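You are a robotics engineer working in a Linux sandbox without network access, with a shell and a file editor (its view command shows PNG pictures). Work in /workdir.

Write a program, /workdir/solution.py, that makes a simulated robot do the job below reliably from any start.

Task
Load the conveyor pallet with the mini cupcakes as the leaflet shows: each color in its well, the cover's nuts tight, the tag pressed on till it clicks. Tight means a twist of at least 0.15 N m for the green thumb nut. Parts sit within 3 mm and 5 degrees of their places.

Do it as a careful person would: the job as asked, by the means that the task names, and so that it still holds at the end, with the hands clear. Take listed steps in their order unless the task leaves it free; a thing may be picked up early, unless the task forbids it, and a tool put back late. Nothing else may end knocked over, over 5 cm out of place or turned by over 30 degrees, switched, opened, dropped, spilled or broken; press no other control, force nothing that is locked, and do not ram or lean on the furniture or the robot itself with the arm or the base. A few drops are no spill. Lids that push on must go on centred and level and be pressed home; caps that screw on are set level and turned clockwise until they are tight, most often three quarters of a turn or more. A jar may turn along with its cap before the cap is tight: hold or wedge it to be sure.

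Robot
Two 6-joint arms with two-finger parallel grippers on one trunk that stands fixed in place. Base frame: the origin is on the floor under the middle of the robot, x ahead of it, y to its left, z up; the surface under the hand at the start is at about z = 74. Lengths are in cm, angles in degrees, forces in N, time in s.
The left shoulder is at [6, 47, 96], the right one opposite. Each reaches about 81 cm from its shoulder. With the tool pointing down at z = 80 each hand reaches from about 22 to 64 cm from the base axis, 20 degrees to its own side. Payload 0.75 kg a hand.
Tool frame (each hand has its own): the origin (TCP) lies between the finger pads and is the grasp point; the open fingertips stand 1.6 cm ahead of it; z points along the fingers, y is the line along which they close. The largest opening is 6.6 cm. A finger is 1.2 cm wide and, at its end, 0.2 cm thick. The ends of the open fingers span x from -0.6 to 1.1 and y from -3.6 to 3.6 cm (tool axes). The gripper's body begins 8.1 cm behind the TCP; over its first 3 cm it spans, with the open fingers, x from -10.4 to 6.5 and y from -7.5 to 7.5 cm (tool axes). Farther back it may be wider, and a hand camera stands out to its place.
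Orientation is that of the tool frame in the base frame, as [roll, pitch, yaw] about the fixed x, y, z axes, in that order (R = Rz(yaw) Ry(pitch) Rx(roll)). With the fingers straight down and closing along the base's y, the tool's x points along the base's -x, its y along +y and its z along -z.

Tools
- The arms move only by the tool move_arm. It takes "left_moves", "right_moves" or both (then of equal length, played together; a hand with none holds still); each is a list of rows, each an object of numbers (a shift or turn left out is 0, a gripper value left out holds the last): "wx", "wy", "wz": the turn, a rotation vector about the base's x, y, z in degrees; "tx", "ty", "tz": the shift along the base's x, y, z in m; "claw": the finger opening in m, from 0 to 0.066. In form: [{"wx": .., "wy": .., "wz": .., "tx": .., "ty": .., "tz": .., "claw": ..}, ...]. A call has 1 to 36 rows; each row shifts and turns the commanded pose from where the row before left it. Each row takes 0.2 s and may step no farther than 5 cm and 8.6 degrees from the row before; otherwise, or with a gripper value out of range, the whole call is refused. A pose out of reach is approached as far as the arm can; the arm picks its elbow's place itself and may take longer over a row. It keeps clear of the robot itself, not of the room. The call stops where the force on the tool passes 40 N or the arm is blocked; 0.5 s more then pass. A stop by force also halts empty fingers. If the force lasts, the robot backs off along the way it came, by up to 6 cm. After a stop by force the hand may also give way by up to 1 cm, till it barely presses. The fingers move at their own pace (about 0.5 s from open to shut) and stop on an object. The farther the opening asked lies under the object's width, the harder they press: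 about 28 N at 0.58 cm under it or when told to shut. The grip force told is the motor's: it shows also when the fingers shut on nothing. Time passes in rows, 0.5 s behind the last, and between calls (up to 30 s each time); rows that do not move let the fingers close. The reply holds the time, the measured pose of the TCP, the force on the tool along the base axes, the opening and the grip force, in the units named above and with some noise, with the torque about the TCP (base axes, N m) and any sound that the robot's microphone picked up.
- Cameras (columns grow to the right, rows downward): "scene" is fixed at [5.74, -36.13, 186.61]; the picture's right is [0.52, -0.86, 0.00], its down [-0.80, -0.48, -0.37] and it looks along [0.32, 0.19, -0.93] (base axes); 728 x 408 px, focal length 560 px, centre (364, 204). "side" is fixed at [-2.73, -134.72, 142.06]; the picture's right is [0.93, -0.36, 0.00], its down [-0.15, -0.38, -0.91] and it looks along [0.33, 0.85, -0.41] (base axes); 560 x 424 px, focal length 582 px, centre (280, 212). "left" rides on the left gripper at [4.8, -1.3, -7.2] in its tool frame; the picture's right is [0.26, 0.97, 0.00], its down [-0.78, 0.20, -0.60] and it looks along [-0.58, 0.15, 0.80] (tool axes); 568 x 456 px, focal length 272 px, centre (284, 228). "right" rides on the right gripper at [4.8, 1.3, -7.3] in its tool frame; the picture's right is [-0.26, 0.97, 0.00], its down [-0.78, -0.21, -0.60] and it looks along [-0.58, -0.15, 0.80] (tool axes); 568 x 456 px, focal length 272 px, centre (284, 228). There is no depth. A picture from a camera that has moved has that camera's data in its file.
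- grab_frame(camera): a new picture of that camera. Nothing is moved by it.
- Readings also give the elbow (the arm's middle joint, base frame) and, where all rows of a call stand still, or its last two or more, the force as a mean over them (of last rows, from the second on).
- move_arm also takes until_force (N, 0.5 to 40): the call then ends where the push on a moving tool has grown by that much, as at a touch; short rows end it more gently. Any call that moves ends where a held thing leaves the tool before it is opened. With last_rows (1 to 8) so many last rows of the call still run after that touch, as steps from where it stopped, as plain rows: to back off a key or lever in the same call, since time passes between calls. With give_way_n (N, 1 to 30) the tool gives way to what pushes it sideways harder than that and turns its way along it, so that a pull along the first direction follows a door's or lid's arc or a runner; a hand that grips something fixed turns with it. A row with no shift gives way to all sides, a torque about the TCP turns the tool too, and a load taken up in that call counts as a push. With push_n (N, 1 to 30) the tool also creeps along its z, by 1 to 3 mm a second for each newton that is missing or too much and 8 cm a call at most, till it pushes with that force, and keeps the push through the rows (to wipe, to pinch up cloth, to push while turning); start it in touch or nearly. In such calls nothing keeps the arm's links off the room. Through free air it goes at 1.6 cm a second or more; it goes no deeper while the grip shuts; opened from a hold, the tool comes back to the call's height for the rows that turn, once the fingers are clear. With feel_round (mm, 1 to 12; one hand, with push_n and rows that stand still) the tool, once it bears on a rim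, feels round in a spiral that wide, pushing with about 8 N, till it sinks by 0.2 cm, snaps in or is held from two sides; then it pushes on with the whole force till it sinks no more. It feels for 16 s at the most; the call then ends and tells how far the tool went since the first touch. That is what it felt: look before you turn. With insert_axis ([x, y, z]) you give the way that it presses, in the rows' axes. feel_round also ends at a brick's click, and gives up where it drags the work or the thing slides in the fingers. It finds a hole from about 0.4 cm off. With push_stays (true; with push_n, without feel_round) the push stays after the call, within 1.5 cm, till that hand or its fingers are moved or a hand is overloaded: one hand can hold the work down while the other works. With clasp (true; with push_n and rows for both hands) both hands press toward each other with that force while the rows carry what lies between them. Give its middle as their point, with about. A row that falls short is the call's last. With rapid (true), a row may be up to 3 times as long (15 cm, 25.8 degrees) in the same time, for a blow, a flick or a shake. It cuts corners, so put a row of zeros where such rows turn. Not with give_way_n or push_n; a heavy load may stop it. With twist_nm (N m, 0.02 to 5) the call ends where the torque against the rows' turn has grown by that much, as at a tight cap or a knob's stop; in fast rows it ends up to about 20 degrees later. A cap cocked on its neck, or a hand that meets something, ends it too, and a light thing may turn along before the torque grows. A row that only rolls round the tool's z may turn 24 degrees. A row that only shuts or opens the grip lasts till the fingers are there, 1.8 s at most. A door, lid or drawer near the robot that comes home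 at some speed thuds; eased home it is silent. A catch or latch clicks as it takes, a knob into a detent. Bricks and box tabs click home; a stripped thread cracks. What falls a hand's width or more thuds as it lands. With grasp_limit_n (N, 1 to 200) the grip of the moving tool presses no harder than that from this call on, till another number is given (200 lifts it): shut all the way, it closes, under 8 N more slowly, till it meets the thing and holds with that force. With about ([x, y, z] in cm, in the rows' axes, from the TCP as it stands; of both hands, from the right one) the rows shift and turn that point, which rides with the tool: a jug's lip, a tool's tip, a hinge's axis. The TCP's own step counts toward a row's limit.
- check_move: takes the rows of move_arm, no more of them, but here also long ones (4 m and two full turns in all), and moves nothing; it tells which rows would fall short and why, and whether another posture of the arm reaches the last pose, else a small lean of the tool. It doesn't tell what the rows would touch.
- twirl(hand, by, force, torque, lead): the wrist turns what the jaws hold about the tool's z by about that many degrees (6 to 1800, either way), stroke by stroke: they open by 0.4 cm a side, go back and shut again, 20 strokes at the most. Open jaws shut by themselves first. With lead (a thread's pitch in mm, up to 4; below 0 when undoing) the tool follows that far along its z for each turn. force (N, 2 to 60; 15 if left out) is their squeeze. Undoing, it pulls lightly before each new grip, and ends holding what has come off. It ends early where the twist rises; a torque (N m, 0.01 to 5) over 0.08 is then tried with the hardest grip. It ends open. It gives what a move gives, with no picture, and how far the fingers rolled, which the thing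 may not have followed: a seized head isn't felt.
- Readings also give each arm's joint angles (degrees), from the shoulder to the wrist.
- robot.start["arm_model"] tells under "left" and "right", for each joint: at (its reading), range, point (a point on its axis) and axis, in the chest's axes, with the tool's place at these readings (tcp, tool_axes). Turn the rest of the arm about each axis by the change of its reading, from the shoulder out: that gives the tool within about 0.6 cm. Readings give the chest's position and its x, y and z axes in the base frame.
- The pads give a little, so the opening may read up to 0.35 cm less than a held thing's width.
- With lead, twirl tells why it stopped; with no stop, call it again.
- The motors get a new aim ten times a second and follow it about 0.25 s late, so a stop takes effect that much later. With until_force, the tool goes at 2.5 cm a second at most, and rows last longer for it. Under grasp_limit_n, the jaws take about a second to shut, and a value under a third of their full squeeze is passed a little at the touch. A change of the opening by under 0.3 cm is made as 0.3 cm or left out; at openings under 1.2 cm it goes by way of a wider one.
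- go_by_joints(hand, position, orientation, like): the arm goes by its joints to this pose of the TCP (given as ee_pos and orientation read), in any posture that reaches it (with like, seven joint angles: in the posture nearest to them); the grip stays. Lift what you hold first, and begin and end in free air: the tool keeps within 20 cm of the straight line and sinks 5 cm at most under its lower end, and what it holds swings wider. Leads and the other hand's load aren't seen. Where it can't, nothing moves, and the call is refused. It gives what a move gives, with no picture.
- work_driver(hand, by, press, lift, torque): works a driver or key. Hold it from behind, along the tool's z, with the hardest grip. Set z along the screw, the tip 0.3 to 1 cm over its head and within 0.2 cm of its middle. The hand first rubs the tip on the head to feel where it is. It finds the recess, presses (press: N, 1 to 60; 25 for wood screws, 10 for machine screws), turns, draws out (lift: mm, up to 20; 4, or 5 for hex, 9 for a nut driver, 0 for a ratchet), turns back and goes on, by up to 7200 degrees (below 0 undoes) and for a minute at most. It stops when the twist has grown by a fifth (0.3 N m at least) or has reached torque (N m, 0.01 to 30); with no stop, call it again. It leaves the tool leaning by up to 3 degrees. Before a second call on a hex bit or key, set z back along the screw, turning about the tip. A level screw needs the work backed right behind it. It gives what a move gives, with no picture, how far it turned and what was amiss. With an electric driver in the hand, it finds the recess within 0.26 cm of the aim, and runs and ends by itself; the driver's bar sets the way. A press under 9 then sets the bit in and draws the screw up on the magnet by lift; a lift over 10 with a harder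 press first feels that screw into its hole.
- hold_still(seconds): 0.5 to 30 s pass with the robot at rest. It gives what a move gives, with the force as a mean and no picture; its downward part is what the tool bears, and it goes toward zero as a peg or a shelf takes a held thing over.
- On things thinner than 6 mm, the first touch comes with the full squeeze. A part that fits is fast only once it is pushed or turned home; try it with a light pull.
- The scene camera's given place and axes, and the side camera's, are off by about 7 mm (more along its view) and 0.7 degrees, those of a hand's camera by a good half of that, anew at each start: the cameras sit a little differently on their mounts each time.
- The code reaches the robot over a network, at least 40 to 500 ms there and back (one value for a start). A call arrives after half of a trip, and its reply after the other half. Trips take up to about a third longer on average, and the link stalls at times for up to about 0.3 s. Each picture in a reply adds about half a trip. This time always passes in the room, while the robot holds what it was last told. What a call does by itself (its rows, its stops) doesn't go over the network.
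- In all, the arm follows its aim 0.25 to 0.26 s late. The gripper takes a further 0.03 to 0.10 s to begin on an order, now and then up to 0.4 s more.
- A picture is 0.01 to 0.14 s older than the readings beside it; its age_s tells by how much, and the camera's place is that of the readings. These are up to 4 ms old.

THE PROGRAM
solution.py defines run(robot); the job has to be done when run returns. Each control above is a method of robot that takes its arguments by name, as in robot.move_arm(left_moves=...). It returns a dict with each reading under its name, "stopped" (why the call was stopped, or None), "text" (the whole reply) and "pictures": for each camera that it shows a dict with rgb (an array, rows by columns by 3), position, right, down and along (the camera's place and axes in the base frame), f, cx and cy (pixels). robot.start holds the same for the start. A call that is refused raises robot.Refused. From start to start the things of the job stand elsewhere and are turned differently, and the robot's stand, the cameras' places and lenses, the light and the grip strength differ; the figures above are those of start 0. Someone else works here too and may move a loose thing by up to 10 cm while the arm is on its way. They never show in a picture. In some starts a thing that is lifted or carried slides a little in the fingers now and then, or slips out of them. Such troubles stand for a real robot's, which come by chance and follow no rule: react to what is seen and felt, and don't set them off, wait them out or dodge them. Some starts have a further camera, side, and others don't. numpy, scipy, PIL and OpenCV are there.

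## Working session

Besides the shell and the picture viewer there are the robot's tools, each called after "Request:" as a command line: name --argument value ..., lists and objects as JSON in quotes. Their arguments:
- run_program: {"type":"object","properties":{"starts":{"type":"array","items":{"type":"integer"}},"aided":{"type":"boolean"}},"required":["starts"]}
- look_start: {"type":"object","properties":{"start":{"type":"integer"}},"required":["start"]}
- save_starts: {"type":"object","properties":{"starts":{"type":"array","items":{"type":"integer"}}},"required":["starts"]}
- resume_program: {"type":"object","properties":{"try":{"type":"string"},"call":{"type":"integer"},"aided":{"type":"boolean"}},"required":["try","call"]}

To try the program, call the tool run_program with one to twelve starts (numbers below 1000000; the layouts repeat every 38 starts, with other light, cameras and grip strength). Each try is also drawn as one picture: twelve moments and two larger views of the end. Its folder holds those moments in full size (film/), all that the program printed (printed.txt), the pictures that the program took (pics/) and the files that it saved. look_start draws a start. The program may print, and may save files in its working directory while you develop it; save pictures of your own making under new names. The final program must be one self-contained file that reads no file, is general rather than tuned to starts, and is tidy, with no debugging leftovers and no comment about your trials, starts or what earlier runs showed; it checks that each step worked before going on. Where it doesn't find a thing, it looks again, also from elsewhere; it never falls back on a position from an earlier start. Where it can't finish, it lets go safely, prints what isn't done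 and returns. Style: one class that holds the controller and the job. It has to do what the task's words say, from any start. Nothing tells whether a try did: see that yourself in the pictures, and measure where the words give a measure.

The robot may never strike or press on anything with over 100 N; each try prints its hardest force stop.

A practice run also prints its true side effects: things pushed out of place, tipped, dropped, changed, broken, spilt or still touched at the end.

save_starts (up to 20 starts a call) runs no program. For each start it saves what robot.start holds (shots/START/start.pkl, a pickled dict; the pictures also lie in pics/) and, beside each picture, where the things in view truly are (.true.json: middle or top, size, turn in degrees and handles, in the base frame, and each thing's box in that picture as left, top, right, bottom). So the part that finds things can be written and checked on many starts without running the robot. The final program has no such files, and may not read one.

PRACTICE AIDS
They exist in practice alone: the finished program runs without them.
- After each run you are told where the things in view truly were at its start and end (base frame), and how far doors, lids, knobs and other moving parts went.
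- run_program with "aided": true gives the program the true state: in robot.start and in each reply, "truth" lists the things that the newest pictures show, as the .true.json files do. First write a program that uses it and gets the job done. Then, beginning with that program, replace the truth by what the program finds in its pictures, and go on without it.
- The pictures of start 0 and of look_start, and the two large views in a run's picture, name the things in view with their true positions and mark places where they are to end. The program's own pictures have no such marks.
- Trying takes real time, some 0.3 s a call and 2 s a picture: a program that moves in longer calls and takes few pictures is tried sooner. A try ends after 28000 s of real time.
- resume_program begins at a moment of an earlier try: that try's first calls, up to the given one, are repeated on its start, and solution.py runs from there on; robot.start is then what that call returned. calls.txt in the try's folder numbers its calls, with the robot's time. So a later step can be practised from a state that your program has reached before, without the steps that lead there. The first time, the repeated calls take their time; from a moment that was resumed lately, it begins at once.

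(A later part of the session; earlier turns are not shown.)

```bash
cd /workdir && wc -l src/*.py && cat src/10_head.py src/20_geom.py src/40_parts.py src/48_room.py
```

```text
   32 src/10_head.py
  174 src/20_geom.py
   71 src/30_vision.py
  123 src/40_parts.py
   91 src/45_fit.py
   73 src/47_find.py
  121 src/48_room.py
  285 src/50_core.py
   67 src/55_survey.py
  252 src/60_skills.py
  196 src/70_job.py
    4 src/90_run.py
 1489 total
"""Loads the conveyor pallet with mini cupcakes, as its leaflet shows.

Lengths are in cm and angles in radians unless a name says otherwise. A pose is a 4 x 4 matrix.
"""
from itertools import combinations
from types import SimpleNamespace

import cv2
import numpy as np
from scipy.spatial.transform import Rotation

inv, norm, rad = np.linalg.inv, np.linalg.norm, np.radians

TABLE = 74.0
STAND = (16.2, 80.0)              # x and z of the edge of the robot's own stand, which the arms keep 4 cm from
HANDS = ("left", "right")
SIDE = {"left": 1.0, "right": -1.0}
SHOULDER = {hand: np.array([6.0, 47.0 * SIDE[hand], 96.0]) for hand in HANDS}
OTHER = dict(zip(HANDS, HANDS[::-1]))
UPPER_ARM, FOREARM, HAND_LENGTH = np.array([6.0, 0.0, 30.0]), 30.0, 20.0
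REACH = 59.6                      # shoulder to wrist, with the elbow still a little bent
OPEN = 6.6
DOWN = np.diag([-1.0, 1.0, -1.0])
UP = np.array([0.0, 0.0, 1.0])

DRIFT = np.array([0.06, 0.06, 0.08, 0.15, 0.15, 0.12])     # degrees that a joint's error wanders with the posture
SAG = rad([0.0, 0.145, 0.135, 1.0, 0.75, 0.0])             # per N m of the arm's own weight
FRICTION = rad([0.27, 0.25, 0.29, 0.06, 0.13, 0.21])
LOAD_FRICTION = rad([0.0, 0.05, 0.02, 0.0, 0.0, 0.0])

SLACK_HELD = np.r_[0.3, 0.3, 0.3, rad([4.0, 4.0, 3.0])]    # how far a thing may have shifted unnoticed
SLACK_RESTING = np.r_[0.6, 0.6, 0.0, rad([0.0, 0.0, 3.0])]

# ---------------------------------------------------------------- geometry

def rot(vector):
    return cv2.Rodrigues(np.asarray(vector, float))[0]


def rot_z(angle):
    return rot([0.0, 0.0, angle])


def rot_vector(matrix):
    return Rotation.from_matrix(matrix[:3, :3]).as_rotvec()


def frame(place=(0, 0, 0), turn=np.eye(3)):
    pose = np.eye(4)
    pose[:3, :3], pose[:3, 3] = turn, place
    return pose


def upright(place, yaw=0.0):
    return frame(place, rot_z(yaw))


def yaw_of(pose):
    return np.arctan2(pose[1, 0], pose[0, 0])


def wrap(angle, period=2 * np.pi):
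    return (angle + period / 2) % period - period / 2


def apply(pose, points):
    return np.asarray(points, float) @ pose[:3, :3].T + pose[:3, 3]


def raised(pose, by):
    return frame(UP * by) @ pose


def backed(pose, by):
    return pose @ frame(-UP * by)


def nudge(step):
    return frame(step[:3], rot(step[3:]))


def twists(pose):
    """Maps a small step in the pose's own axes to a twist about the base frame's origin."""
    turn = pose[:3, :3]
    return np.block([[turn, np.cross(pose[:3, 3], turn.T).T], [np.zeros((3, 3)), turn]])


def tool_pose(place, heading, lean=0.0):
    """Fingers down, the camera behind them as seen along the heading, the tips leaning ahead."""
    return frame(place, rot_z(heading) @ rot([0.0, -lean, 0.0]) @ DOWN)


def bearing(hand, place):
    offset = np.asarray(place)[:2] - SHOULDER[hand][:2]
    return np.arctan2(offset[1], offset[0])


def away(hand, pose):
    return norm(pose[:2, 3] - SHOULDER[hand][:2])


def nearest_hand(pose):
    return min(HANDS, key=lambda hand: away(hand, pose))


def lean_for(hand, pose):
    """Roughly the degrees by which the hand has to lean to reach there."""
    return np.degrees(np.arcsin(np.clip((away(hand, pose) - 57.5) / HAND_LENGTH, 0, 1)))


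# ---------------------------------------------------------------- kinematics

def forward(hand, joints):
    """The tool's pose, and each joint's axis and a point on it."""
    pose, axes, points = frame(SHOULDER[hand]), [], []
    links = (0 * UP, UPPER_ARM, 0 * UP, FOREARM * UP, 0 * UP, HAND_LENGTH * UP)
    for angle, axis, link in zip(joints, (2, 1, 1, 2, 1, 2), links):
        axes.append(pose[:3, axis])
        points.append(pose[:3, 3])
        pose = pose @ frame(turn=rot(angle * np.eye(3)[axis])) @ frame(link)
    return pose, np.array(axes), np.array(points)


def wrist_of(pose):
    return pose[:3, 3] - HAND_LENGTH * pose[:3, 2]


def inverse(hand, pose):
    offset = wrist_of(pose) - SHOULDER[hand]
    upper, crook = norm(UPPER_ARM), np.arctan2(UPPER_ARM[0], UPPER_ARM[2])
    bend = np.arccos(np.clip((offset @ offset - upper ** 2 - FOREARM ** 2) / (2 * upper * FOREARM), -1, 1))
    swing = np.arctan2(offset[1], offset[0])
    lift = (np.arctan2(norm(offset[:2]), offset[2]) - crook
            - np.arctan2(FOREARM * np.sin(bend), upper + FOREARM * np.cos(bend)))
    rest = (rot_z(swing) @ rot([0.0, lift + bend + crook, 0.0])).T @ pose[:3, :3]
    return np.array([swing, lift, bend + crook, np.arctan2(rest[1, 2], rest[0, 2]),
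                     np.arccos(np.clip(rest[2, 2], -1, 1)), np.arctan2(rest[2, 1], -rest[2, 0])])


def reachable(hand, pose, spare=0.0):
    if not 22 < norm(wrist_of(pose) - SHOULDER[hand]) < REACH - spare:
        return False
    joints = np.degrees(inverse(hand, pose))
    return joints[1] < 68.3 and abs(joints[3]) < 100 and 12 < joints[4] < 120 and abs(joints[5]) < 165


def jacobian(hand, joints):
    """The TCP's shift and turn for each joint."""
    pose, axes, points = forward(hand, joints)
    return np.vstack([np.cross(axes, pose[:3, 3] - points).T, axes.T])


def pose_error(goal, pose):
    return np.r_[goal[:3, 3] - pose[:3, 3], rot_vector(goal[:3, :3] @ pose[:3, :3].T)]


def row_of(step):
    return dict(zip(("tx", "ty", "tz", "wx", "wy", "wz"), np.r_[step[:3] / 100, np.degrees(step[3:])].tolist()))


def gravity_torques(hand, joints):
    """Rough torques of the arm's own weight on its joints, in N m."""
    pose, axes, points = forward(hand, joints)
    masses = (((points[1] + points[2]) / 2, 2), ((points[2] + points[4]) / 2, 4),
              (0.55 * points[4] + 0.45 * pose[:3, 3], 6))
    torques = np.zeros(6)
    for centre, count in masses:
        torques[:count] += (axes[:count] * np.cross(centre - points[:count], -0.09 * UP)).sum(1)
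    return torques


def read_joints(hand, reply):
    """The joint angles, refined by the finer reading of the tool's pose."""
    mirror = -SIDE[hand]
    joints = rad(np.delete(reply[hand + "_joint angles"], 2)) * [mirror, 1, 1, mirror, 1, mirror]
    read = frame(reply[hand + "_ee_pos"],
                 Rotation.from_euler("xyz", reply[hand + "_orientation"], degrees=True).as_matrix())
    weight = 1 / np.r_[[0.01] * 3, [0.0006] * 3]
    rows = np.vstack([weight[:, None] * jacobian(hand, joints), np.eye(6) / 0.0006])
    wanted = np.r_[weight * pose_error(read, forward(hand, joints)[0]), np.zeros(6)]
    return joints + np.linalg.lstsq(rows, wanted, rcond=None)[0]


def path_between(hand, start, goal, step):
    """Poses from start to goal, eased at both ends; the hand turns the way that its wrist can."""
    def angles(pose):
        heading, pitch, roll = Rotation.from_matrix(pose[:3, :3] @ DOWN).as_euler("ZYX")
        swing = bearing(hand, wrist_of(pose))
        return np.array([swing + wrap(heading - swing), pitch, roll])
    first, turn = angles(start), angles(goal) - angles(start)
    shift = goal[:3, 3] - start[:3, 3]
    count = int(np.ceil(1.25 * max(norm(shift) / step, norm(turn) / rad(2.0 * step + 0.5), 0.1)))
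    pace = np.minimum(np.minimum(np.arange(count) + 1, count - np.arange(count)), max(1, count // 5))
    nearest = min(26, *(norm((wrist_of(pose) - SHOULDER[hand])[:2]) for pose in (start, goal)))
    poses = []
    for part in np.cumsum(pace) / pace.sum():
        pose = frame(start[:3, 3] + part * shift,
                     Rotation.from_euler("ZYX", first + part * turn).as_matrix() @ DOWN)
        offset = wrist_of(pose) - SHOULDER[hand]
        radius = np.clip(norm(offset[:2]), nearest, np.sqrt((REACH + 0.4) ** 2 - offset[2] ** 2))
        pose[:2, 3] += offset[:2] * (radius / norm(offset[:2]) - 1)
        poses.append(pose)
    return poses


PARKED = {hand: tool_pose([1, 19.5 * SIDE[hand], 100], rad(-100) * SIDE[hand]) for hand in HANDS}

# ---------------------------------------------------------------- the parts
# A part's frame lies in the middle of its underside; the pallet's x follows its arrow. A solid is an upright
# prism with round corners: x, y, half length, half width, corner radius, bottom, top.

PALLET_TOP = 1.0
STUDS = ((13.7, 0.0), (-13.7, 0.0))
STUD_TOP = 3.8
PIN, PIN_TOP = (13.8, -5.6), 2.0
SEAT = {"cupcake": PALLET_TOP, "tag": 1.2, "nest": 1.95, "cover": 2.52, "nut": 3.0}      # heights over the table
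ARROW = rounded([(-15.4, -5.77, 0), (-12.97, -5.77, 0), (-12.97, -6.68, 0), (-11.0, -5.2, 0),
                 (-12.97, -3.72, 0), (-12.97, -4.6, 0), (-15.4, -4.6, 0)])
PALLET_OUTLINE = rounded([(16, 7.8, 1.2), (-16, 7.8, 1.2), (-16, -7.8, 1.2), (16, -7.8, 1.2)])
HALF_PLATE = [(10.4, -7, 1), (10.4, -1.7, 0), (15.4, -1.7, 1), (15.4, 1.7, 1), (10.4, 1.7, 0), (10.4, 7, 1)]
PLATE_OUTLINE = rounded(HALF_PLATE + [(-x, -y, radius) for x, y, radius in HALF_PLATE])
EAR_HOLES = [ring(x, y, 0.35)[::-1] for x, y in STUDS]
WELLS = ((-6.8, 3.4, "pink"), (0.0, 3.4, "white"), (6.8, 3.4, "brown"),          # the leaflet's step 3
         (-6.8, -3.4, "white"), (0.0, -3.4, "brown"), (6.8, -3.4, "pink"))       # and its step 4
STEPS = [[SimpleNamespace(kind=kind, colour=colour, pose=frame((x, y, SEAT[kind]))) for x, y, colour in seats]
         for kind, seats in (("nest", [(0, 0, None)]), ("cupcake", WELLS[:3]), ("cupcake", WELLS[3:]),
                             ("cover", [(0, 0, None)]), ("nut", [(*stud, "green") for stud in STUDS]),
                             ("tag", [(*PIN, "orange")]))]                       # the seats that each step fills
PROFILES = {                                                                    # radius and height
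    "cupcake": ((1.7, 0), (2.26, 2.3), (1.9, 3.87), (1.2, 4.5), (0.45, 5.05)),
    "nut": ((1.15, 0), (1.37, 0.4), (1.37, 1.43), (1.12, 1.6)),
    "tag": ((1.2, 0), (1.2, 1.72), (1.12, 1.8)),
    "knob": ((1.6, 6.2), (1.6, 7.5), (1.5, 7.65)),
}
ROUGHNESS = {"cupcake": 0.1, "nut": 0.03, "leaflet": 0.15}
COLOURS = {                       # against the table: least and most brightness, red over green, green over blue
    "pink": (1.6, 9.0, 0.38, -0.09), "white": (1.9, 9.0, 0.04, 0.06), "brown": (0.6, 0.95, 0.25, 0.08),
    "green": (1.1, 2.0, -0.6, 0.57), "orange": (1.3, 3.0, 0.62, 0.48),
}
LEAFLET_SLOPE = 0.51              # its frame lies in the middle of its foot, and it leans back along y
SOLIDS = {
    "pallet": [(0, 0, 16, 7.8, 1.2, 0, 1.0)] + [(x, y, 0.3, 0.3, 0.3, 1, STUD_TOP) for x, y in STUDS]
              + [(x, y, 0.8, 0.8, 0.8, 1, 1.9) for x, y in STUDS],
    "nest": [(0, 0, 10.4, 7, 1, 0, 0.45), (0, 0, 15.4, 1.7, 1, 0, 0.45), (0, 0, 2.5, 0.6, 0.1, 0, 3.6)],
    "cover": [(0, 0, 9.9, 6.5, 1, 0, 6.2), (0, 0, 10.4, 7, 1, 0, 0.3), (0, 0, 15.4, 1.7, 1, 0, 0.3),
              (0, 0, 1.6, 1.6, 1.6, 6, 7.8)],
    "cupcake": [(0, 0, 2.25, 2.25, 2.25, 0, 4.0), (0, 0, 1.4, 1.4, 1.4, 0, 5.3)],
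    "nut": [(0, 0, 1.37, 1.37, 1.37, 0, 1.6)],
    "tag": [(0, 0, 1.2, 1.2, 1.2, 0, 1.8)],
    "hand": [(-2, 0, 11, 6, 5, -25, -5), (0, 0, 4.5, 9.5, 2, -13, -5), (0, 0, 4, 6, 2, -5, 2)],      # with room round it
    "stud": [(0, 0, 0.3, 0.3, 0.3, 0, STUD_TOP)],
    "leaflet": [(0, LEAFLET_SLOPE * z + 4, 21, 4, 0, 0, z + 3) for z in range(0, 27, 3)],
}

# The corners of a finger's two convex pieces in the tool's axes, with y counted from its inner face.
FINGER = [np.array([(x, y, z) for x, thick, z in corners for y in (0, thick)]) for corners in (
    ((0.8, 0.15, 1.55), (-0.2, 0.15, 1.55), (2.0, 2.0, -3.0), (-2.8, 2.3, -4.3), (-2.8, 2.3, -5.2)),
    ((2.3, 2.2, -3.2), (2.9, 2.3, -3.9), (2.9, 2.3, -5.0), (2.5, 2.3, -6.5), (-2.5, 2.3, -6.5), (-2.8, 2.3, -4.3)))]


def name_of(part):
    return f"{part.colour} {part.kind}" if part.colour else part.kind


def distance_to(solids, points):
    """How far each point lies outside the solids; below zero inside."""
    nearest = np.full(points.shape[:-1], np.inf)
    for x, y, half_x, half_y, radius, low, high in solids:
        flat = np.abs(points[..., :2] - (x, y)) - (half_x - radius, half_y - radius)
        side = norm(np.maximum(flat, 0), axis=-1) + np.minimum(flat.max(-1), 0) - radius
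        over = np.abs(points[..., 2] - (low + high) / 2) - (high - low) / 2
        outside = np.hypot(np.maximum(side, 0), np.maximum(over, 0))
        nearest = np.minimum(nearest, outside + np.minimum(np.maximum(side, over), 0))
    return nearest


def edges_of(thing, eye):
    """A part's edges as seen from the eye: for each the tint that is high inside it, points and steps."""
    if thing.kind == "pallet":
        return [("light", *flat_edge(outline, PALLET_TOP)) for outline in (PALLET_OUTLINE, ARROW[::-1])]
    if thing.kind == "leaflet":
        points, steps = flat_edge(rounded([(-21, 0, 0), (21, 0, 0), (21, 8, 0), (-21, 8, 0)]), 0.0)
        points[:, 2], steps[:, 2] = points[:, 1] / LEAFLET_SLOPE, steps[:, 1] / LEAFLET_SLOPE
        return [("light", points[points[:, 1] < 7.9], steps[points[:, 1] < 7.9])]
    if thing.kind == "nest":
        wells = [ring(x, y, 2.17)[::-1] for x, y, _ in WELLS]
        return [("blue", *plate_edge(outline, 0, 0.45, eye)) for outline in [PLATE_OUTLINE] + wells]
    if thing.kind == "cover":
        points, steps = map(np.vstack, zip(*(flat_edge(outline, 0.15) for outline in [PLATE_OUTLINE] + EAR_HOLES)))
        clear = norm((points + (eye - points) * 7 / eye[2])[:, :2], axis=1) > 2.1          # of the knob
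        return [("light", points[clear], steps[clear]), ("cream", *round_edge(PROFILES["knob"], eye))]
    points, steps = round_edge(PROFILES[thing.kind], eye)
    clear = points[:, 2] > (2.0 if thing.kind == "cupcake" else -1.0)
    name = {"green": "green", "orange": "orange", "white": "cream"}.get(thing.colour, "red")
    return [(name, points[clear], steps[clear])]


def obscured(thing, points, eye, others):
    """Which points on a part's edges are hidden from the eye or, on a pale part, have nothing dark behind them.
    The other things are given by their kind and the inverse of their pose."""
    rays = (points - eye) / norm(points - eye, axis=1)[:, None]
    lost = np.zeros(len(points), bool)
    before = points[:, None] - rays[:, None] * np.geomspace(0.5, 12, 24)[:, None]
    for kind, into in others:
        lost |= (distance_to(SOLIDS[kind][-1:] if kind == "cover" else SOLIDS[kind], apply(into, before)) < 0.1).any(1)
    if thing.kind == "cover" or thing.colour == "white":
        depths = np.geomspace(0.15, 50, 50)
        behind = points[:, None] + rays[:, None] * depths[:, None]
        dark, pale = behind[..., 2] < TABLE, np.tile(depths == depths[-1], (len(points), 1))
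        for kind, into in others:
            if kind == "nest":
                dark |= distance_to(SOLIDS[kind], apply(into, behind)) < 0
            elif kind == "pallet":
                pale |= distance_to(SOLIDS[kind][:1], apply(into, behind)) < 0.5 + 0.04 * depths
            elif kind != "cover":
                pale |= distance_to(SOLIDS[kind], apply(into, behind)) < 0.05 + 0.04 * depths
        lost |= pale[np.arange(len(points)), (dark | pale).argmax(1)]
    return lost


def finger_mask(picture, mount, opening):
    """Where a hand's own fingers stand in its picture."""
    mask = np.zeros(picture["rgb"].shape[:2], np.uint8)
    for side in (-1, 1):
        for piece in FINGER:
            corners = apply(inv(mount), (piece + [0, opening / 2, 0]) * [1, side, 1])
            cv2.fillConvexPoly(mask, cv2.convexHull(project(picture, corners).round().astype(np.int32)), 1)
    return cv2.dilate(mask, np.ones((9, 9), np.uint8))



# ---------------------------------------------------------------- grips and room for them

def grip_data(tips, pad, width, opening, squeeze, shut=0.0):
    """How high over the part's underside the fingers end, and at which x and z of the tool they meet it."""
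    return SimpleNamespace(tips=tips, pad=np.array([pad[0], 0, pad[1]]), width=width, opening=opening,
                           squeeze=squeeze, shut=shut)


GRIPS = {
    "nest": grip_data(0.85, (0.3, 0.1), 1.15, 3.0, 200),
    "cover": grip_data(6.5, (0.3, 0.85), 3.05, 4.8, 200),
    "cupcake": grip_data(1.65, (0.25, 0.85), 4.0, 5.8, 5, shut=3.9),
    "nut": grip_data(0.3, (0.05, 0.9), 2.6, 3.9, 15),
    "tag": grip_data(0.35, (0.25, 0.9), 2.25, 3.7, 15),
    "stud": grip_data(2.6, (0.3, 0.9), 0.55, 2.4, 200),
}
TIGHT = 0.15                      # N m on a thumb nut
STROKE, TURN_OPENING = 48, 3.4    # degrees and cm that the fingers have room for beside the cover
HEADINGS = rad(np.arange(0, 360, 15))
LEANS = np.array([0, 6, 12, 18, 24, 30, 35, 39, 42, 45])
MOST_LEAN = {"nest": 36, "cupcake": 30, "cover": 36, "nut": 0, "tag": 18}      # degrees, when a part is seated


def hold_for(kind, heading, lean):
    """The tool's pose in the axes of a part that it grips."""
    hold = tool_pose((0, 0, 0), heading, rad(lean)) @ frame(-GRIPS[kind].pad)
    return raised(hold, GRIPS[kind].tips - apply(hold, FINGER[0][0])[2])


def hand_points(opening):
    """Points on the fingers, the gripper's body, its camera and the wrist, in the tool's axes."""
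    points = []
    for z in np.linspace(1.55, -6.5, 9):
        low, high, thick = (np.interp(z, (-4.3, 1.55), ends) for ends in ((-2.8, -0.2), (2.9, 0.8), (2.3, 0.2)))
        points += [((low + high) / 2 + along * (high - low) * part, side * (opening / 2 + out), z)
                   for side in (-1, 1) for part, out in ((0.5, 0), (0.32, thick)) for along in (-1, 0, 1)]
    for *xs, half_y, near, far in ((-2.5, 2.5, 7.5, 7.5, 10.5), (2.5, 6.5, 3.5, 7.2, 11), (-11, -2.5, 3.2, 9.7, 14),
                                   (-4.5, 4.5, 4.5, 14, 23)):
        points += [(x, y, -z) for x in np.linspace(*xs, 4) for y in np.linspace(-half_y, half_y, 5) for z in (near, far)]
    return np.array(points)


def footprint(kind):
    if kind == "leaflet":
        return flat_edge(rounded([(-21, 0, 0), (21, 0, 0), (21, 19, 0), (-21, 19, 0)], 1.5), 0)[0]
    outline = {"pallet": PALLET_OUTLINE, "nest": PLATE_OUTLINE, "cover": PLATE_OUTLINE}.get(kind)
    return flat_edge(ring(0, 0, SOLIDS[kind][0][2]) if outline is None else outline, 0)[0][::3]


def gaps(poses, points, obstacles):
    """How near points that ride with the tool come, in any of the poses, to the table, the stand and each obstacle.
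    The farther a point is from the fingertips, the less sure its place, and the more room it is given."""
    margins = np.clip(0.08 * norm(points - 1.55 * UP, axis=1) - 0.25, 0, 0.7)
    points = np.array([apply(pose, points) for pose in poses])
    found = [(points[..., 2] - TABLE - margins).min(), norm(np.maximum(points[..., ::2] - STAND, 0), axis=-1).min() - 4]
    for kind, pose in obstacles:
        local = apply(inv(pose), points)
        half = np.abs(np.array(SOLIDS[kind]))
        near = (np.abs(local[..., :2]) < (half[:, :2] + half[:, 2:4]).max(0) + 3).all(-1) & (local[..., 2] < half[:, 6].max() + 3)
        if near.any():
            found.append((distance_to(SOLIDS[kind], local[near]) - np.broadcast_to(margins, near.shape)[near]).min())
    return np.array(found)


def strain(hand, pose, opening, obstacles):
    """How awkward it is to come to the pose and leave it, straight up or along the fingers; inf if it can't be."""
    poses = [pose, raised(pose, 4), backed(pose, 9), raised(pose, 2), backed(pose, 2), backed(pose, 5)]
    if not all(reachable(hand, pose) for pose in poses[:3]):
        return np.inf
    room = gaps(poses, hand_points(opening), obstacles)
    if room.min() < 0.08:
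        return np.inf
    return 2 * (np.maximum(1.2 - room, 0) ** 2).sum() + (inverse(hand, pose)[5] / rad(110)) ** 2


def lean_cost(lean):
    return lean / 30 + (lean / 25) ** 2


def least_lean(*poses):
    """Roughly the lean that it takes for one hand to reach all these places."""
    return min(max(lean_for(hand, pose) for pose in poses) for hand in HANDS)


def effort(kind, start, goal):
    """Roughly how hard it is to bring a part to its seat; much harder if it has to pass from hand to hand."""
    lean = least_lean(start, goal) * (1.7 if kind == "nest" else 1)
    if lean <= 0.9 * MOST_LEAN[kind]:
        return lean_cost(lean)
    return 5 + lean_cost(least_lean(start)) + lean_cost(least_lean(goal))


def plan_carry(kind, start, goal, obstacles, seating=False, hands=HANDS):
    """The easiest way for a hand to take a part at the start and set it down at the goal, or None.
    A round part may be set down turned by any angle, a plate by half a turn."""
    lengthwise = rad([0, 180])
    firsts = {"nest": lengthwise, "stud": HEADINGS[np.abs(np.sin(HEADINGS)) > 0.7]}.get(kind, HEADINGS)
    lasts = lengthwise if kind == "nut" and seating else firsts
    period = {"nest": np.pi, "cover": np.pi, "stud": 2 * np.pi}.get(kind)
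    opening, best = GRIPS[kind].opening, SimpleNamespace(cost=np.inf)
    for lean in LEANS[LEANS <= (MOST_LEAN[kind] if seating else 90)]:
        for hand in hands:
            if lean_cost(lean) > best.cost or lean < max(lean_for(hand, start), lean_for(hand, goal)) - 8:
                continue
            taking = [strain(hand, start @ hold_for(kind, first, lean), opening, obstacles + [(kind, start)])
                      for first in firsts]
            for last in lasts if min(taking) < np.inf else ():
                setting = lean_cost(lean) + strain(hand, goal @ hold_for(kind, last, lean), opening, obstacles)
                for first, cost in zip(firsts, np.add(taking, setting)):
                    if cost < best.cost and not (period and abs(wrap(last - first, period)) > 0.01):
                        best = SimpleNamespace(cost=cost, hand=hand, hold=hold_for(kind, first, lean),
                                               turn=upright((0, 0, 0), last - first))
    return best if best.cost < np.inf else None


def sweep_gap(pallet, shift, points):
    """How near the pallet comes to each point as it slides by the shift."""
    places = points - np.linspace(0, 1, 9)[:, None, None] * shift
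    return distance_to([(0, 0, 16, 7.8, 1.2, -9, 9)], apply(inv(pallet), places)).min(0)
```

```bash
cd /workdir && cat src/50_core.py src/55_survey.py
```

```text
# ---------------------------------------------------------------- the controller and the job

class PalletLoader:
    """Keeps one estimate of the arms' errors and of where all things are, and does the job with it."""

    def __init__(self, robot):
        self.robot, self.reply = robot, robot.start
        self.state, self.doubt = np.zeros(0), np.zeros((0, 0))
        self.arms, self.cameras = {}, {}
        for hand in HANDS:
            joints = read_joints(hand, robot.start)
            tool = forward(hand, joints)[0]
            errors = self.add_state(rad(np.r_[DRIFT, [2.0] * 6, 0, 0.1, 0.15, 0.6, 0.6, 0, 0, 0, 0, 0.3, 0.3, 0]))
            self.arms[hand] = SimpleNamespace(joints=joints, command=tool, errors=errors, lag=np.zeros(6),
                                              push=0.0, parked=False)
            self.cameras[hand] = self.add_thing("camera", inv(tool) @ self.camera_pose(robot.start["pictures"][hand]),
                                                np.r_[0.3, 0.3, 0.5, rad([0.5] * 3)], hand)
        for name in set(robot.start["pictures"]) - set(HANDS):
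            self.cameras[name] = self.add_thing("camera", self.camera_pose(robot.start["pictures"][name]),
                                                np.r_[0.7, 0.7, 1.2, rad([0.8] * 3)])
        self.pallet, self.leaflet = (self.add_thing(kind, None, np.zeros(6)) for kind in ("pallet", "leaflet"))
        self.load = [self.add_thing(seat.kind, None, np.zeros(6), seat=seat) for step in STEPS for seat in step]
        self.nest, self.cover = (part for part in self.load if not part.colour)
        self.parts = [self.nest, self.pallet, self.leaflet, self.cover] + [part for part in self.load if part.colour]
        self.table = self.workplace = self.taken_from = None
        self.clicked = False

    # ------------------------------------------------------------ the estimate

    @staticmethod
    def camera_pose(picture):
        axes = np.stack([picture["right"], picture["down"], picture["along"]], 1)
        return frame(picture["position"], Rotation.from_matrix(axes).as_matrix())

    @property
    def things(self):
        """The parts whose places are known."""
        return [part for part in self.parts if part.base is not None]

    def add_state(self, spread):
        at = slice(len(self.state), len(self.state) + len(spread))
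        self.state, self.doubt = np.pad(self.state, (0, len(spread))), np.pad(self.doubt, (0, len(spread)))
        self.doubt[at, at] = np.diag(np.square(spread))
        return at

    def add_thing(self, kind, base, spread, parent=None, seat=None):
        return SimpleNamespace(at=self.add_state(spread), kind=kind, parent=parent, base=base,
                               seat=seat, colour=seat and seat.colour, done=False)

    def joint_errors(self, hand, joints):
        """How a joint's true angle hangs on the arm's errors: drift, offset, sag and play."""
        torques = gravity_torques(hand, joints)
        return np.hstack([np.eye(6), np.eye(6), np.diag(torques), np.diag(np.tanh(torques / 0.05))])

    def locate(self, what):
        """The pose of a hand's tool or of a thing, and its twist for each number of the state."""
        slope = np.zeros((6, len(self.state)))
        if what is None:
            return np.eye(4), slope
        if isinstance(what, str):
            arm = self.arms[what]
            errors = self.joint_errors(what, arm.joints)
            pose, axes, points = forward(what, arm.joints + errors @ self.state[arm.errors])
            slope[:, arm.errors] = np.vstack([np.cross(points, axes).T, axes.T]) @ errors
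            return pose, slope
        pose, slope = self.locate(what.parent)
        pose = pose @ what.base @ nudge(self.state[what.at])
        slope[:, what.at] = twists(pose)
        return pose, slope

    def pose(self, what):
        return self.locate(what)[0]

    def relation(self, thing, other):
        """The thing's pose in the other's axes, and its step in its own axes for each number of the state."""
        (pose, slope), (other_pose, other_slope) = self.locate(thing), self.locate(other)
        return inv(other_pose) @ pose, inv(twists(pose)) @ (slope - other_slope)

    def attach(self, thing, parent, spread, base=None):
        """From now on the thing rides with the parent: where it is, or anew at the given base."""
        change = np.eye(len(self.state))
        thing.base, change[thing.at] = self.relation(thing, parent) if base is None else (base, 0)
        self.doubt = change @ self.doubt @ change.T
        thing.parent = parent
        self.state[thing.at] = 0
        self.loosen(thing, spread)

    def loosen(self, thing, spread):
        self.doubt[thing.at, thing.at] += np.diag(np.square(spread))

    def take_readings(self, reply):
        self.reply = reply
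        self.clicked |= any(sound in str(reply.get("heard")) for sound in ("snap", "click"))
        for hand, arm in self.arms.items():
            joints = read_joints(hand, reply)
            kept = np.exp(-norm(joints - arm.joints) / rad(40))
            arm.joints = joints
            drift = slice(arm.errors.start, arm.errors.start + 6)
            self.state[drift] *= kept
            self.doubt[drift] *= kept
            self.doubt[:, drift] *= kept
            self.doubt[drift, drift] += (1 - kept ** 2) * np.diag(rad(DRIFT) ** 2)
        return reply

    def opening(self, hand):
        return self.reply[hand + "_grip_width"]

    # ------------------------------------------------------------ looking

    def grab(self, camera):
        return self.robot.grab_frame(camera=camera)["pictures"][camera]

    def look(self, camera, *things):
        """Corrects the estimate by a new picture, and tells for each thing whether it was seen."""
        picture = self.grab(camera)
        return [self.observe(camera, picture, thing) for thing in things]

    def blind_spots(self, camera, picture):
        if camera in HANDS:
            return finger_mask(picture, self.relation(self.cameras[camera], camera)[0], self.opening(camera))
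        return np.zeros(picture["rgb"].shape[:2], np.uint8)

    def observe(self, camera, picture, thing):
        lens = self.cameras[camera]
        mask, eye_pose = self.blind_spots(camera, picture), self.pose(lens)
        others = [(other.kind, inv(self.pose(other))) for other in self.things if other is not thing]

        def hidden(points, pixels, pose):
            return (mask[tuple(pixels.round().astype(int).T[::-1])] > 0) | obscured(
                thing, apply(eye_pose @ pose, points), eye_pose[:3, 3], others)

        pose, _, doubt = self.sighting(thing, lens)
        fit = fit_edges(picture, thing, pose, doubt, hidden)
        if fit and (fit.part < 0.8 or fit.surprise > 20):
            slack = SLACK_HELD if thing.parent in HANDS else SLACK_RESTING
            moved = fit_edges(picture, thing, pose, doubt + np.diag(slack ** 2), hidden)
            if moved and moved.part > max(0.7, fit.part + (0.1 if fit.surprise < 20 else -0.02)) and moved.surprise < 20:
                self.loosen(thing, slack)
                fit = moved
        self.last_fit = fit
        if fit is None or fit.length < 25:
            return None
        if fit.part < 0.6 or fit.surprise > 25:
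            return False
        self.correct(thing, lens, fit.pose, fit.info, fit.pull)
        return True

    def sighting(self, thing, lens):
        """The thing's relation to a camera, and the covariance of that pose in one picture."""
        pose, slope = self.relation(thing, lens)
        shake = inv(twists(pose)) * np.r_[[0.01] * 3, rad([0.03] * 3)]
        return pose, slope, slope @ self.doubt @ slope.T + shake @ shake.T

    def correct(self, thing, lens, seen, info, pull):
        """Takes in a measurement of the thing's pose in the camera's axes, given as normal equations at seen."""
        before = self.state.copy()
        for _ in range(3):
            pose, slope, doubt = self.sighting(thing, lens)
            gain = self.doubt @ slope.T @ inv(np.eye(6) + info @ doubt)
            self.state = before + gain @ (pull - info @ (own_step(seen, pose) + slope @ (before - self.state)))
        self.doubt -= gain @ info @ slope @ self.doubt
        self.doubt = (self.doubt + self.doubt.T) / 2

    # ------------------------------------------------------------ moving

    def joints_for(self, hand, pose):
        """The joint readings at which the tool truly has this pose."""
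        joints = inverse(hand, pose)
        return joints - self.joint_errors(hand, joints) @ self.state[self.arms[hand].errors]

    def play(self, rows, **options):
        """Plays rows for one hand or both. A stop ends the step that is under way."""
        for first in range(0, max(map(len, rows.values())), 36):
            moves = {hand + "_moves": own[first:first + 36] for hand, own in rows.items()}
            reply = self.take_readings(self.robot.move_arm(**moves, **options))
            if reply["stopped"]:
                for hand in rows:
                    self.arms[hand].command = forward(hand, self.arms[hand].joints)[0]
                raise RuntimeError(reply["stopped"])
        return reply

    def lead(self, hand, joints, way):
        """How far the command has to be ahead of each joint, for its load and for its friction on the given way."""
        torques = gravity_torques(hand, joints) + self.arms[hand].push * jacobian(hand, joints)[2] / 100
        return self.arms[hand].lag - SAG * torques + way * (FRICTION + LOAD_FRICTION * np.abs(torques))

    def follow(self, paths, free=False, **options):
        """Moves each hand along its path. A joint's command leads it by its friction and lets it rest at the end;
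        in free air the lead is corrected by where the joint ends."""
        steps, ends = {}, {}
        for hand, poses in paths.items():
            arm = self.arms[hand]
            aim, way, commands = arm.joints.copy(), np.zeros(6), []
            shift = arm.joints - self.joints_for(hand, self.pose(hand))
            for pose in poses:
                joints = self.joints_for(hand, pose) + shift
                due = np.abs(joints - aim) > rad(0.03)
                way[due], aim[due] = np.sign(joints - aim)[due], joints[due]
                commands.append(aim + self.lead(hand, aim, way))
            commands += [commands[-1]] * 2 + [aim + self.lead(hand, aim, 0.0)]
            commands = [arm.command] + [forward(hand, joints)[0] for joints in commands]
            steps[hand] = np.array([pose_error(*pair) for pair in zip(commands[1:], commands)])
            arm.command, arm.parked, ends[hand] = commands[-1], False, (aim, np.abs(way))
        counts = np.ceil(np.max([np.maximum(norm(own[:, :3], axis=1) / 4.9, norm(own[:, 3:], axis=1) / rad(8.5))
                                 for own in steps.values()], 0).clip(1)).astype(int)
        reply = self.play({hand: [row_of(step) for step in np.repeat(own / counts[:, None], counts, 0)]
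                           for hand, own in steps.items()}, **options)
        for hand, (aim, moved) in ends.items():
            self.arms[hand].lag += 0.35 * free * moved * np.clip(aim - self.arms[hand].joints, -0.006, 0.006)
        return reply

    def move(self, hand, *goals, step=3.0, free=True, **options):
        poses = [self.pose(hand)]
        for goal in goals:
            poses += path_between(hand, poses[-1], goal, step)
        return self.follow({hand: poses[1:]}, free, **options)

    def settle(self, hand, goal, within, tries=3):
        for _ in range(tries):
            error = pose_error(goal, self.pose(hand))
            if norm(error[:3]) < within and norm(error[3:]) < within / 12:
                break
            self.move(hand, goal, step=1.0)
        if norm(pose_error(goal, self.pose(hand))[:3]) > 0.9:
            raise RuntimeError(f"the {hand} hand doesn't get to its place")

    def resume_control(self, hand):
        """In free air, gives the arm an outright command for where it is, so that later rows add to a known one."""
        arm = self.arms[hand]
        arm.command = forward(hand, arm.joints + self.lead(hand, arm.joints, 0.0))[0]
        self.take_readings(self.robot.go_by_joints(
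            hand=hand, position=arm.command[:3, 3].tolist(), like=list(self.reply[hand + "_joint angles"]),
            orientation=Rotation.from_matrix(arm.command[:3, :3]).as_euler("xyz", degrees=True).tolist()))

    def grip(self, hand, width, **options):
        """Opens or shuts the fingers, and waits till they are there or stand."""
        self.play({hand: [{"claw": width / 100}]}, **options)
        before = width
        for _ in range(5):
            if abs(self.opening(hand) - before) > 0.15:
                before = self.opening(hand)
                self.play({hand: [{}]})

    def held_by(self, hand):
        return next((thing for thing in self.things if thing.parent == hand), None)

    def obstacles(self, *without):
        return [(thing.kind, self.pose(thing)) for thing in self.things if thing.parent not in HANDS and thing not in without]

    def in_way_of(self, hand):
        return self.obstacles() + [("hand", self.pose(OTHER[hand]))]

    def travel(self, hand, goal):
        """Goes to the goal, up, over and down, as low as is clear of everything."""
        start, held = self.pose(hand), self.held_by(hand)
        points, obstacles = hand_points(self.opening(hand)), self.in_way_of(hand)
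        if held:
            points = np.vstack([points, apply(self.relation(held, hand)[0], footprint(held.kind))])
        for height in np.arange(min(start[2, 3], goal[2, 3]), 112, 1.5):
            over = [raised(pose, max(0, height - pose[2, 3])) for pose in (start, goal)]
            if gaps(over[:1] + path_between(hand, *over, 2.0), points, obstacles).min() > (2.8 if held else 1.5):
                stops = [pose for pose, end in zip(over, (start, goal)) if pose[2, 3] > end[2, 3]]
                return self.move(hand, *stops, goal, step=2.5 if held else 4.0)
        raise RuntimeError(f"the {hand} hand has no clear way")

    def park(self, *hands):
        """Takes the hands back over the robot's own stand, out of the cameras' and each other's way."""
        for hand in hands:
            if not self.arms[hand].parked:
                self.travel(hand, PARKED[hand])
                self.arms[hand].parked = True

    def aim_camera(self, hand, target, distance, least_lean=0, roll=0):
        """Goes to a free pose from which the hand's camera has the target so far away, clear of the fingers.
        Tells whether there is one."""
        ray = self.relation(self.cameras[hand], hand)[0] @ [*(distance * np.array([0, -0.4, 0.92])), 1]
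        for lean in range(least_lean, 66, 4):
            for swing in (0, -25, 25, -50, 50):
                turn = tool_pose((0, 0, 0), bearing(hand, target) + rad(swing), rad(lean))[:3, :3] @ rot_z(rad(roll))
                pose = frame(target - turn @ ray[:3], turn)
                if reachable(hand, pose, 0.3) and gaps([pose], hand_points(OPEN), self.in_way_of(hand)).min() > 3:
                    self.travel(hand, pose)
                    return True
        return False

    # ------------------------------------------------------------ finding the parts

    def spot(self, part, camera, picture, poses):
        """Confirms the part where it was, or else finds it anew at one of the poses. Tells whether it is seen."""
        lens = self.cameras[camera]
        twins = [self.pose(other) for other in self.things if other is not part and part.colour and other.colour == part.colour]
        poses = [pose for pose in poses if all(norm((pose - twin)[:2, 3]) > 2 for twin in twins)]
        if part.base is not None and any(norm((pose - self.pose(part))[:2, 3]) < 1.5 for pose in poses):
            if self.observe(camera, picture, part):
                return True
        for pose in poses:
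            kept = self.state.copy(), self.doubt.copy(), part.base
            self.attach(part, None, np.r_[5, 5, 0.01, rad([0.1, 0.1, 10])], pose)
            seen = self.relation(part, lens)[0]
            ray = np.r_[inv(seen)[:3, 3] / norm(seen[:3, 3]), 0, 0, 0]
            info = (np.diag([1, 1, 1, 0, 0, 130]) - np.outer(ray, ray)) / 0.4 ** 2
            self.correct(part, lens, seen, info, np.zeros(6))
            if self.observe(camera, picture, part):
                return True
            self.state, self.doubt, part.base = kept
        return False

    def search(self, camera, parts):
        """Looks for the parts on the table in one picture, and gives those that it doesn't show."""
        picture, unseen = self.grab(camera), []
        mask, lens = self.blind_spots(camera, picture), self.cameras[camera]
        for part in self.parts:
            if part in parts:
                find = find_by_colour if part.colour else find_by_outline
                if not self.spot(part, camera, picture, find(picture, self.pose(lens), mask, part)):
                    unseen.append(part)
            if part.base is not None and not part.colour and (part.parent is None or part is self.cover):
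                cover_up(mask, picture, self.relation(part, lens)[0], SOLIDS[part.kind])
        return unseen

    def survey(self):
        """Finds all that stands on the table: with the fixed cameras, and then with the hands' own."""
        self.park(*HANDS)
        unseen = [part for part in self.parts if part.parent is None]
        for camera in sorted(set(self.cameras) - set(HANDS)):
            unseen = unseen and self.search(camera, unseen)
        for hand in HANDS:
            for x, y in ((33, 12), (52, 8), (52, 32), (35, 40)):
                if unseen and self.aim_camera(hand, np.array([x, y * SIDE[hand], TABLE]), 34, 10):
                    unseen = self.search(hand, unseen)
            self.park(hand)
        lost = [name_of(part) for part in self.parts if part.base is None and part is not self.leaflet]
        if lost:
            raise RuntimeError("can't find the " + ", the ".join(lost))
        if self.table is None:
            known = np.vstack([apply(pose, footprint(kind)) for kind, pose in self.obstacles()])
            self.table = known[:, :2].min(0), known[:, :2].max(0)

    def calibrate(self, hand):
        """Shows the pallet to the hand's camera from several sides, which tells the errors of the arm and the camera."""
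        target = min(apply(self.pose(self.pallet), [(9, -2, PALLET_TOP), (-9, -2, PALLET_TOP)]),
                     key=lambda place: norm(place - SHOULDER[hand]))
        views = ((34, 15, 0), (27, 10, 65), (27, 10, -65), (27, 35, 0), (22, -5, 0))
        self.park(OTHER[hand])
        if sum(self.aim_camera(hand, target, *view) and self.look(hand, self.pallet)[0] for view in views) < 3:
            raise RuntimeError(f"the {hand} camera doesn't find the pallet")

    def expect(self, hand, *things):
        for thing, seen in zip(things, self.look(hand, *things)):
            if not seen:
                raise RuntimeError(f"the {name_of(thing)} isn't where it should be")
```

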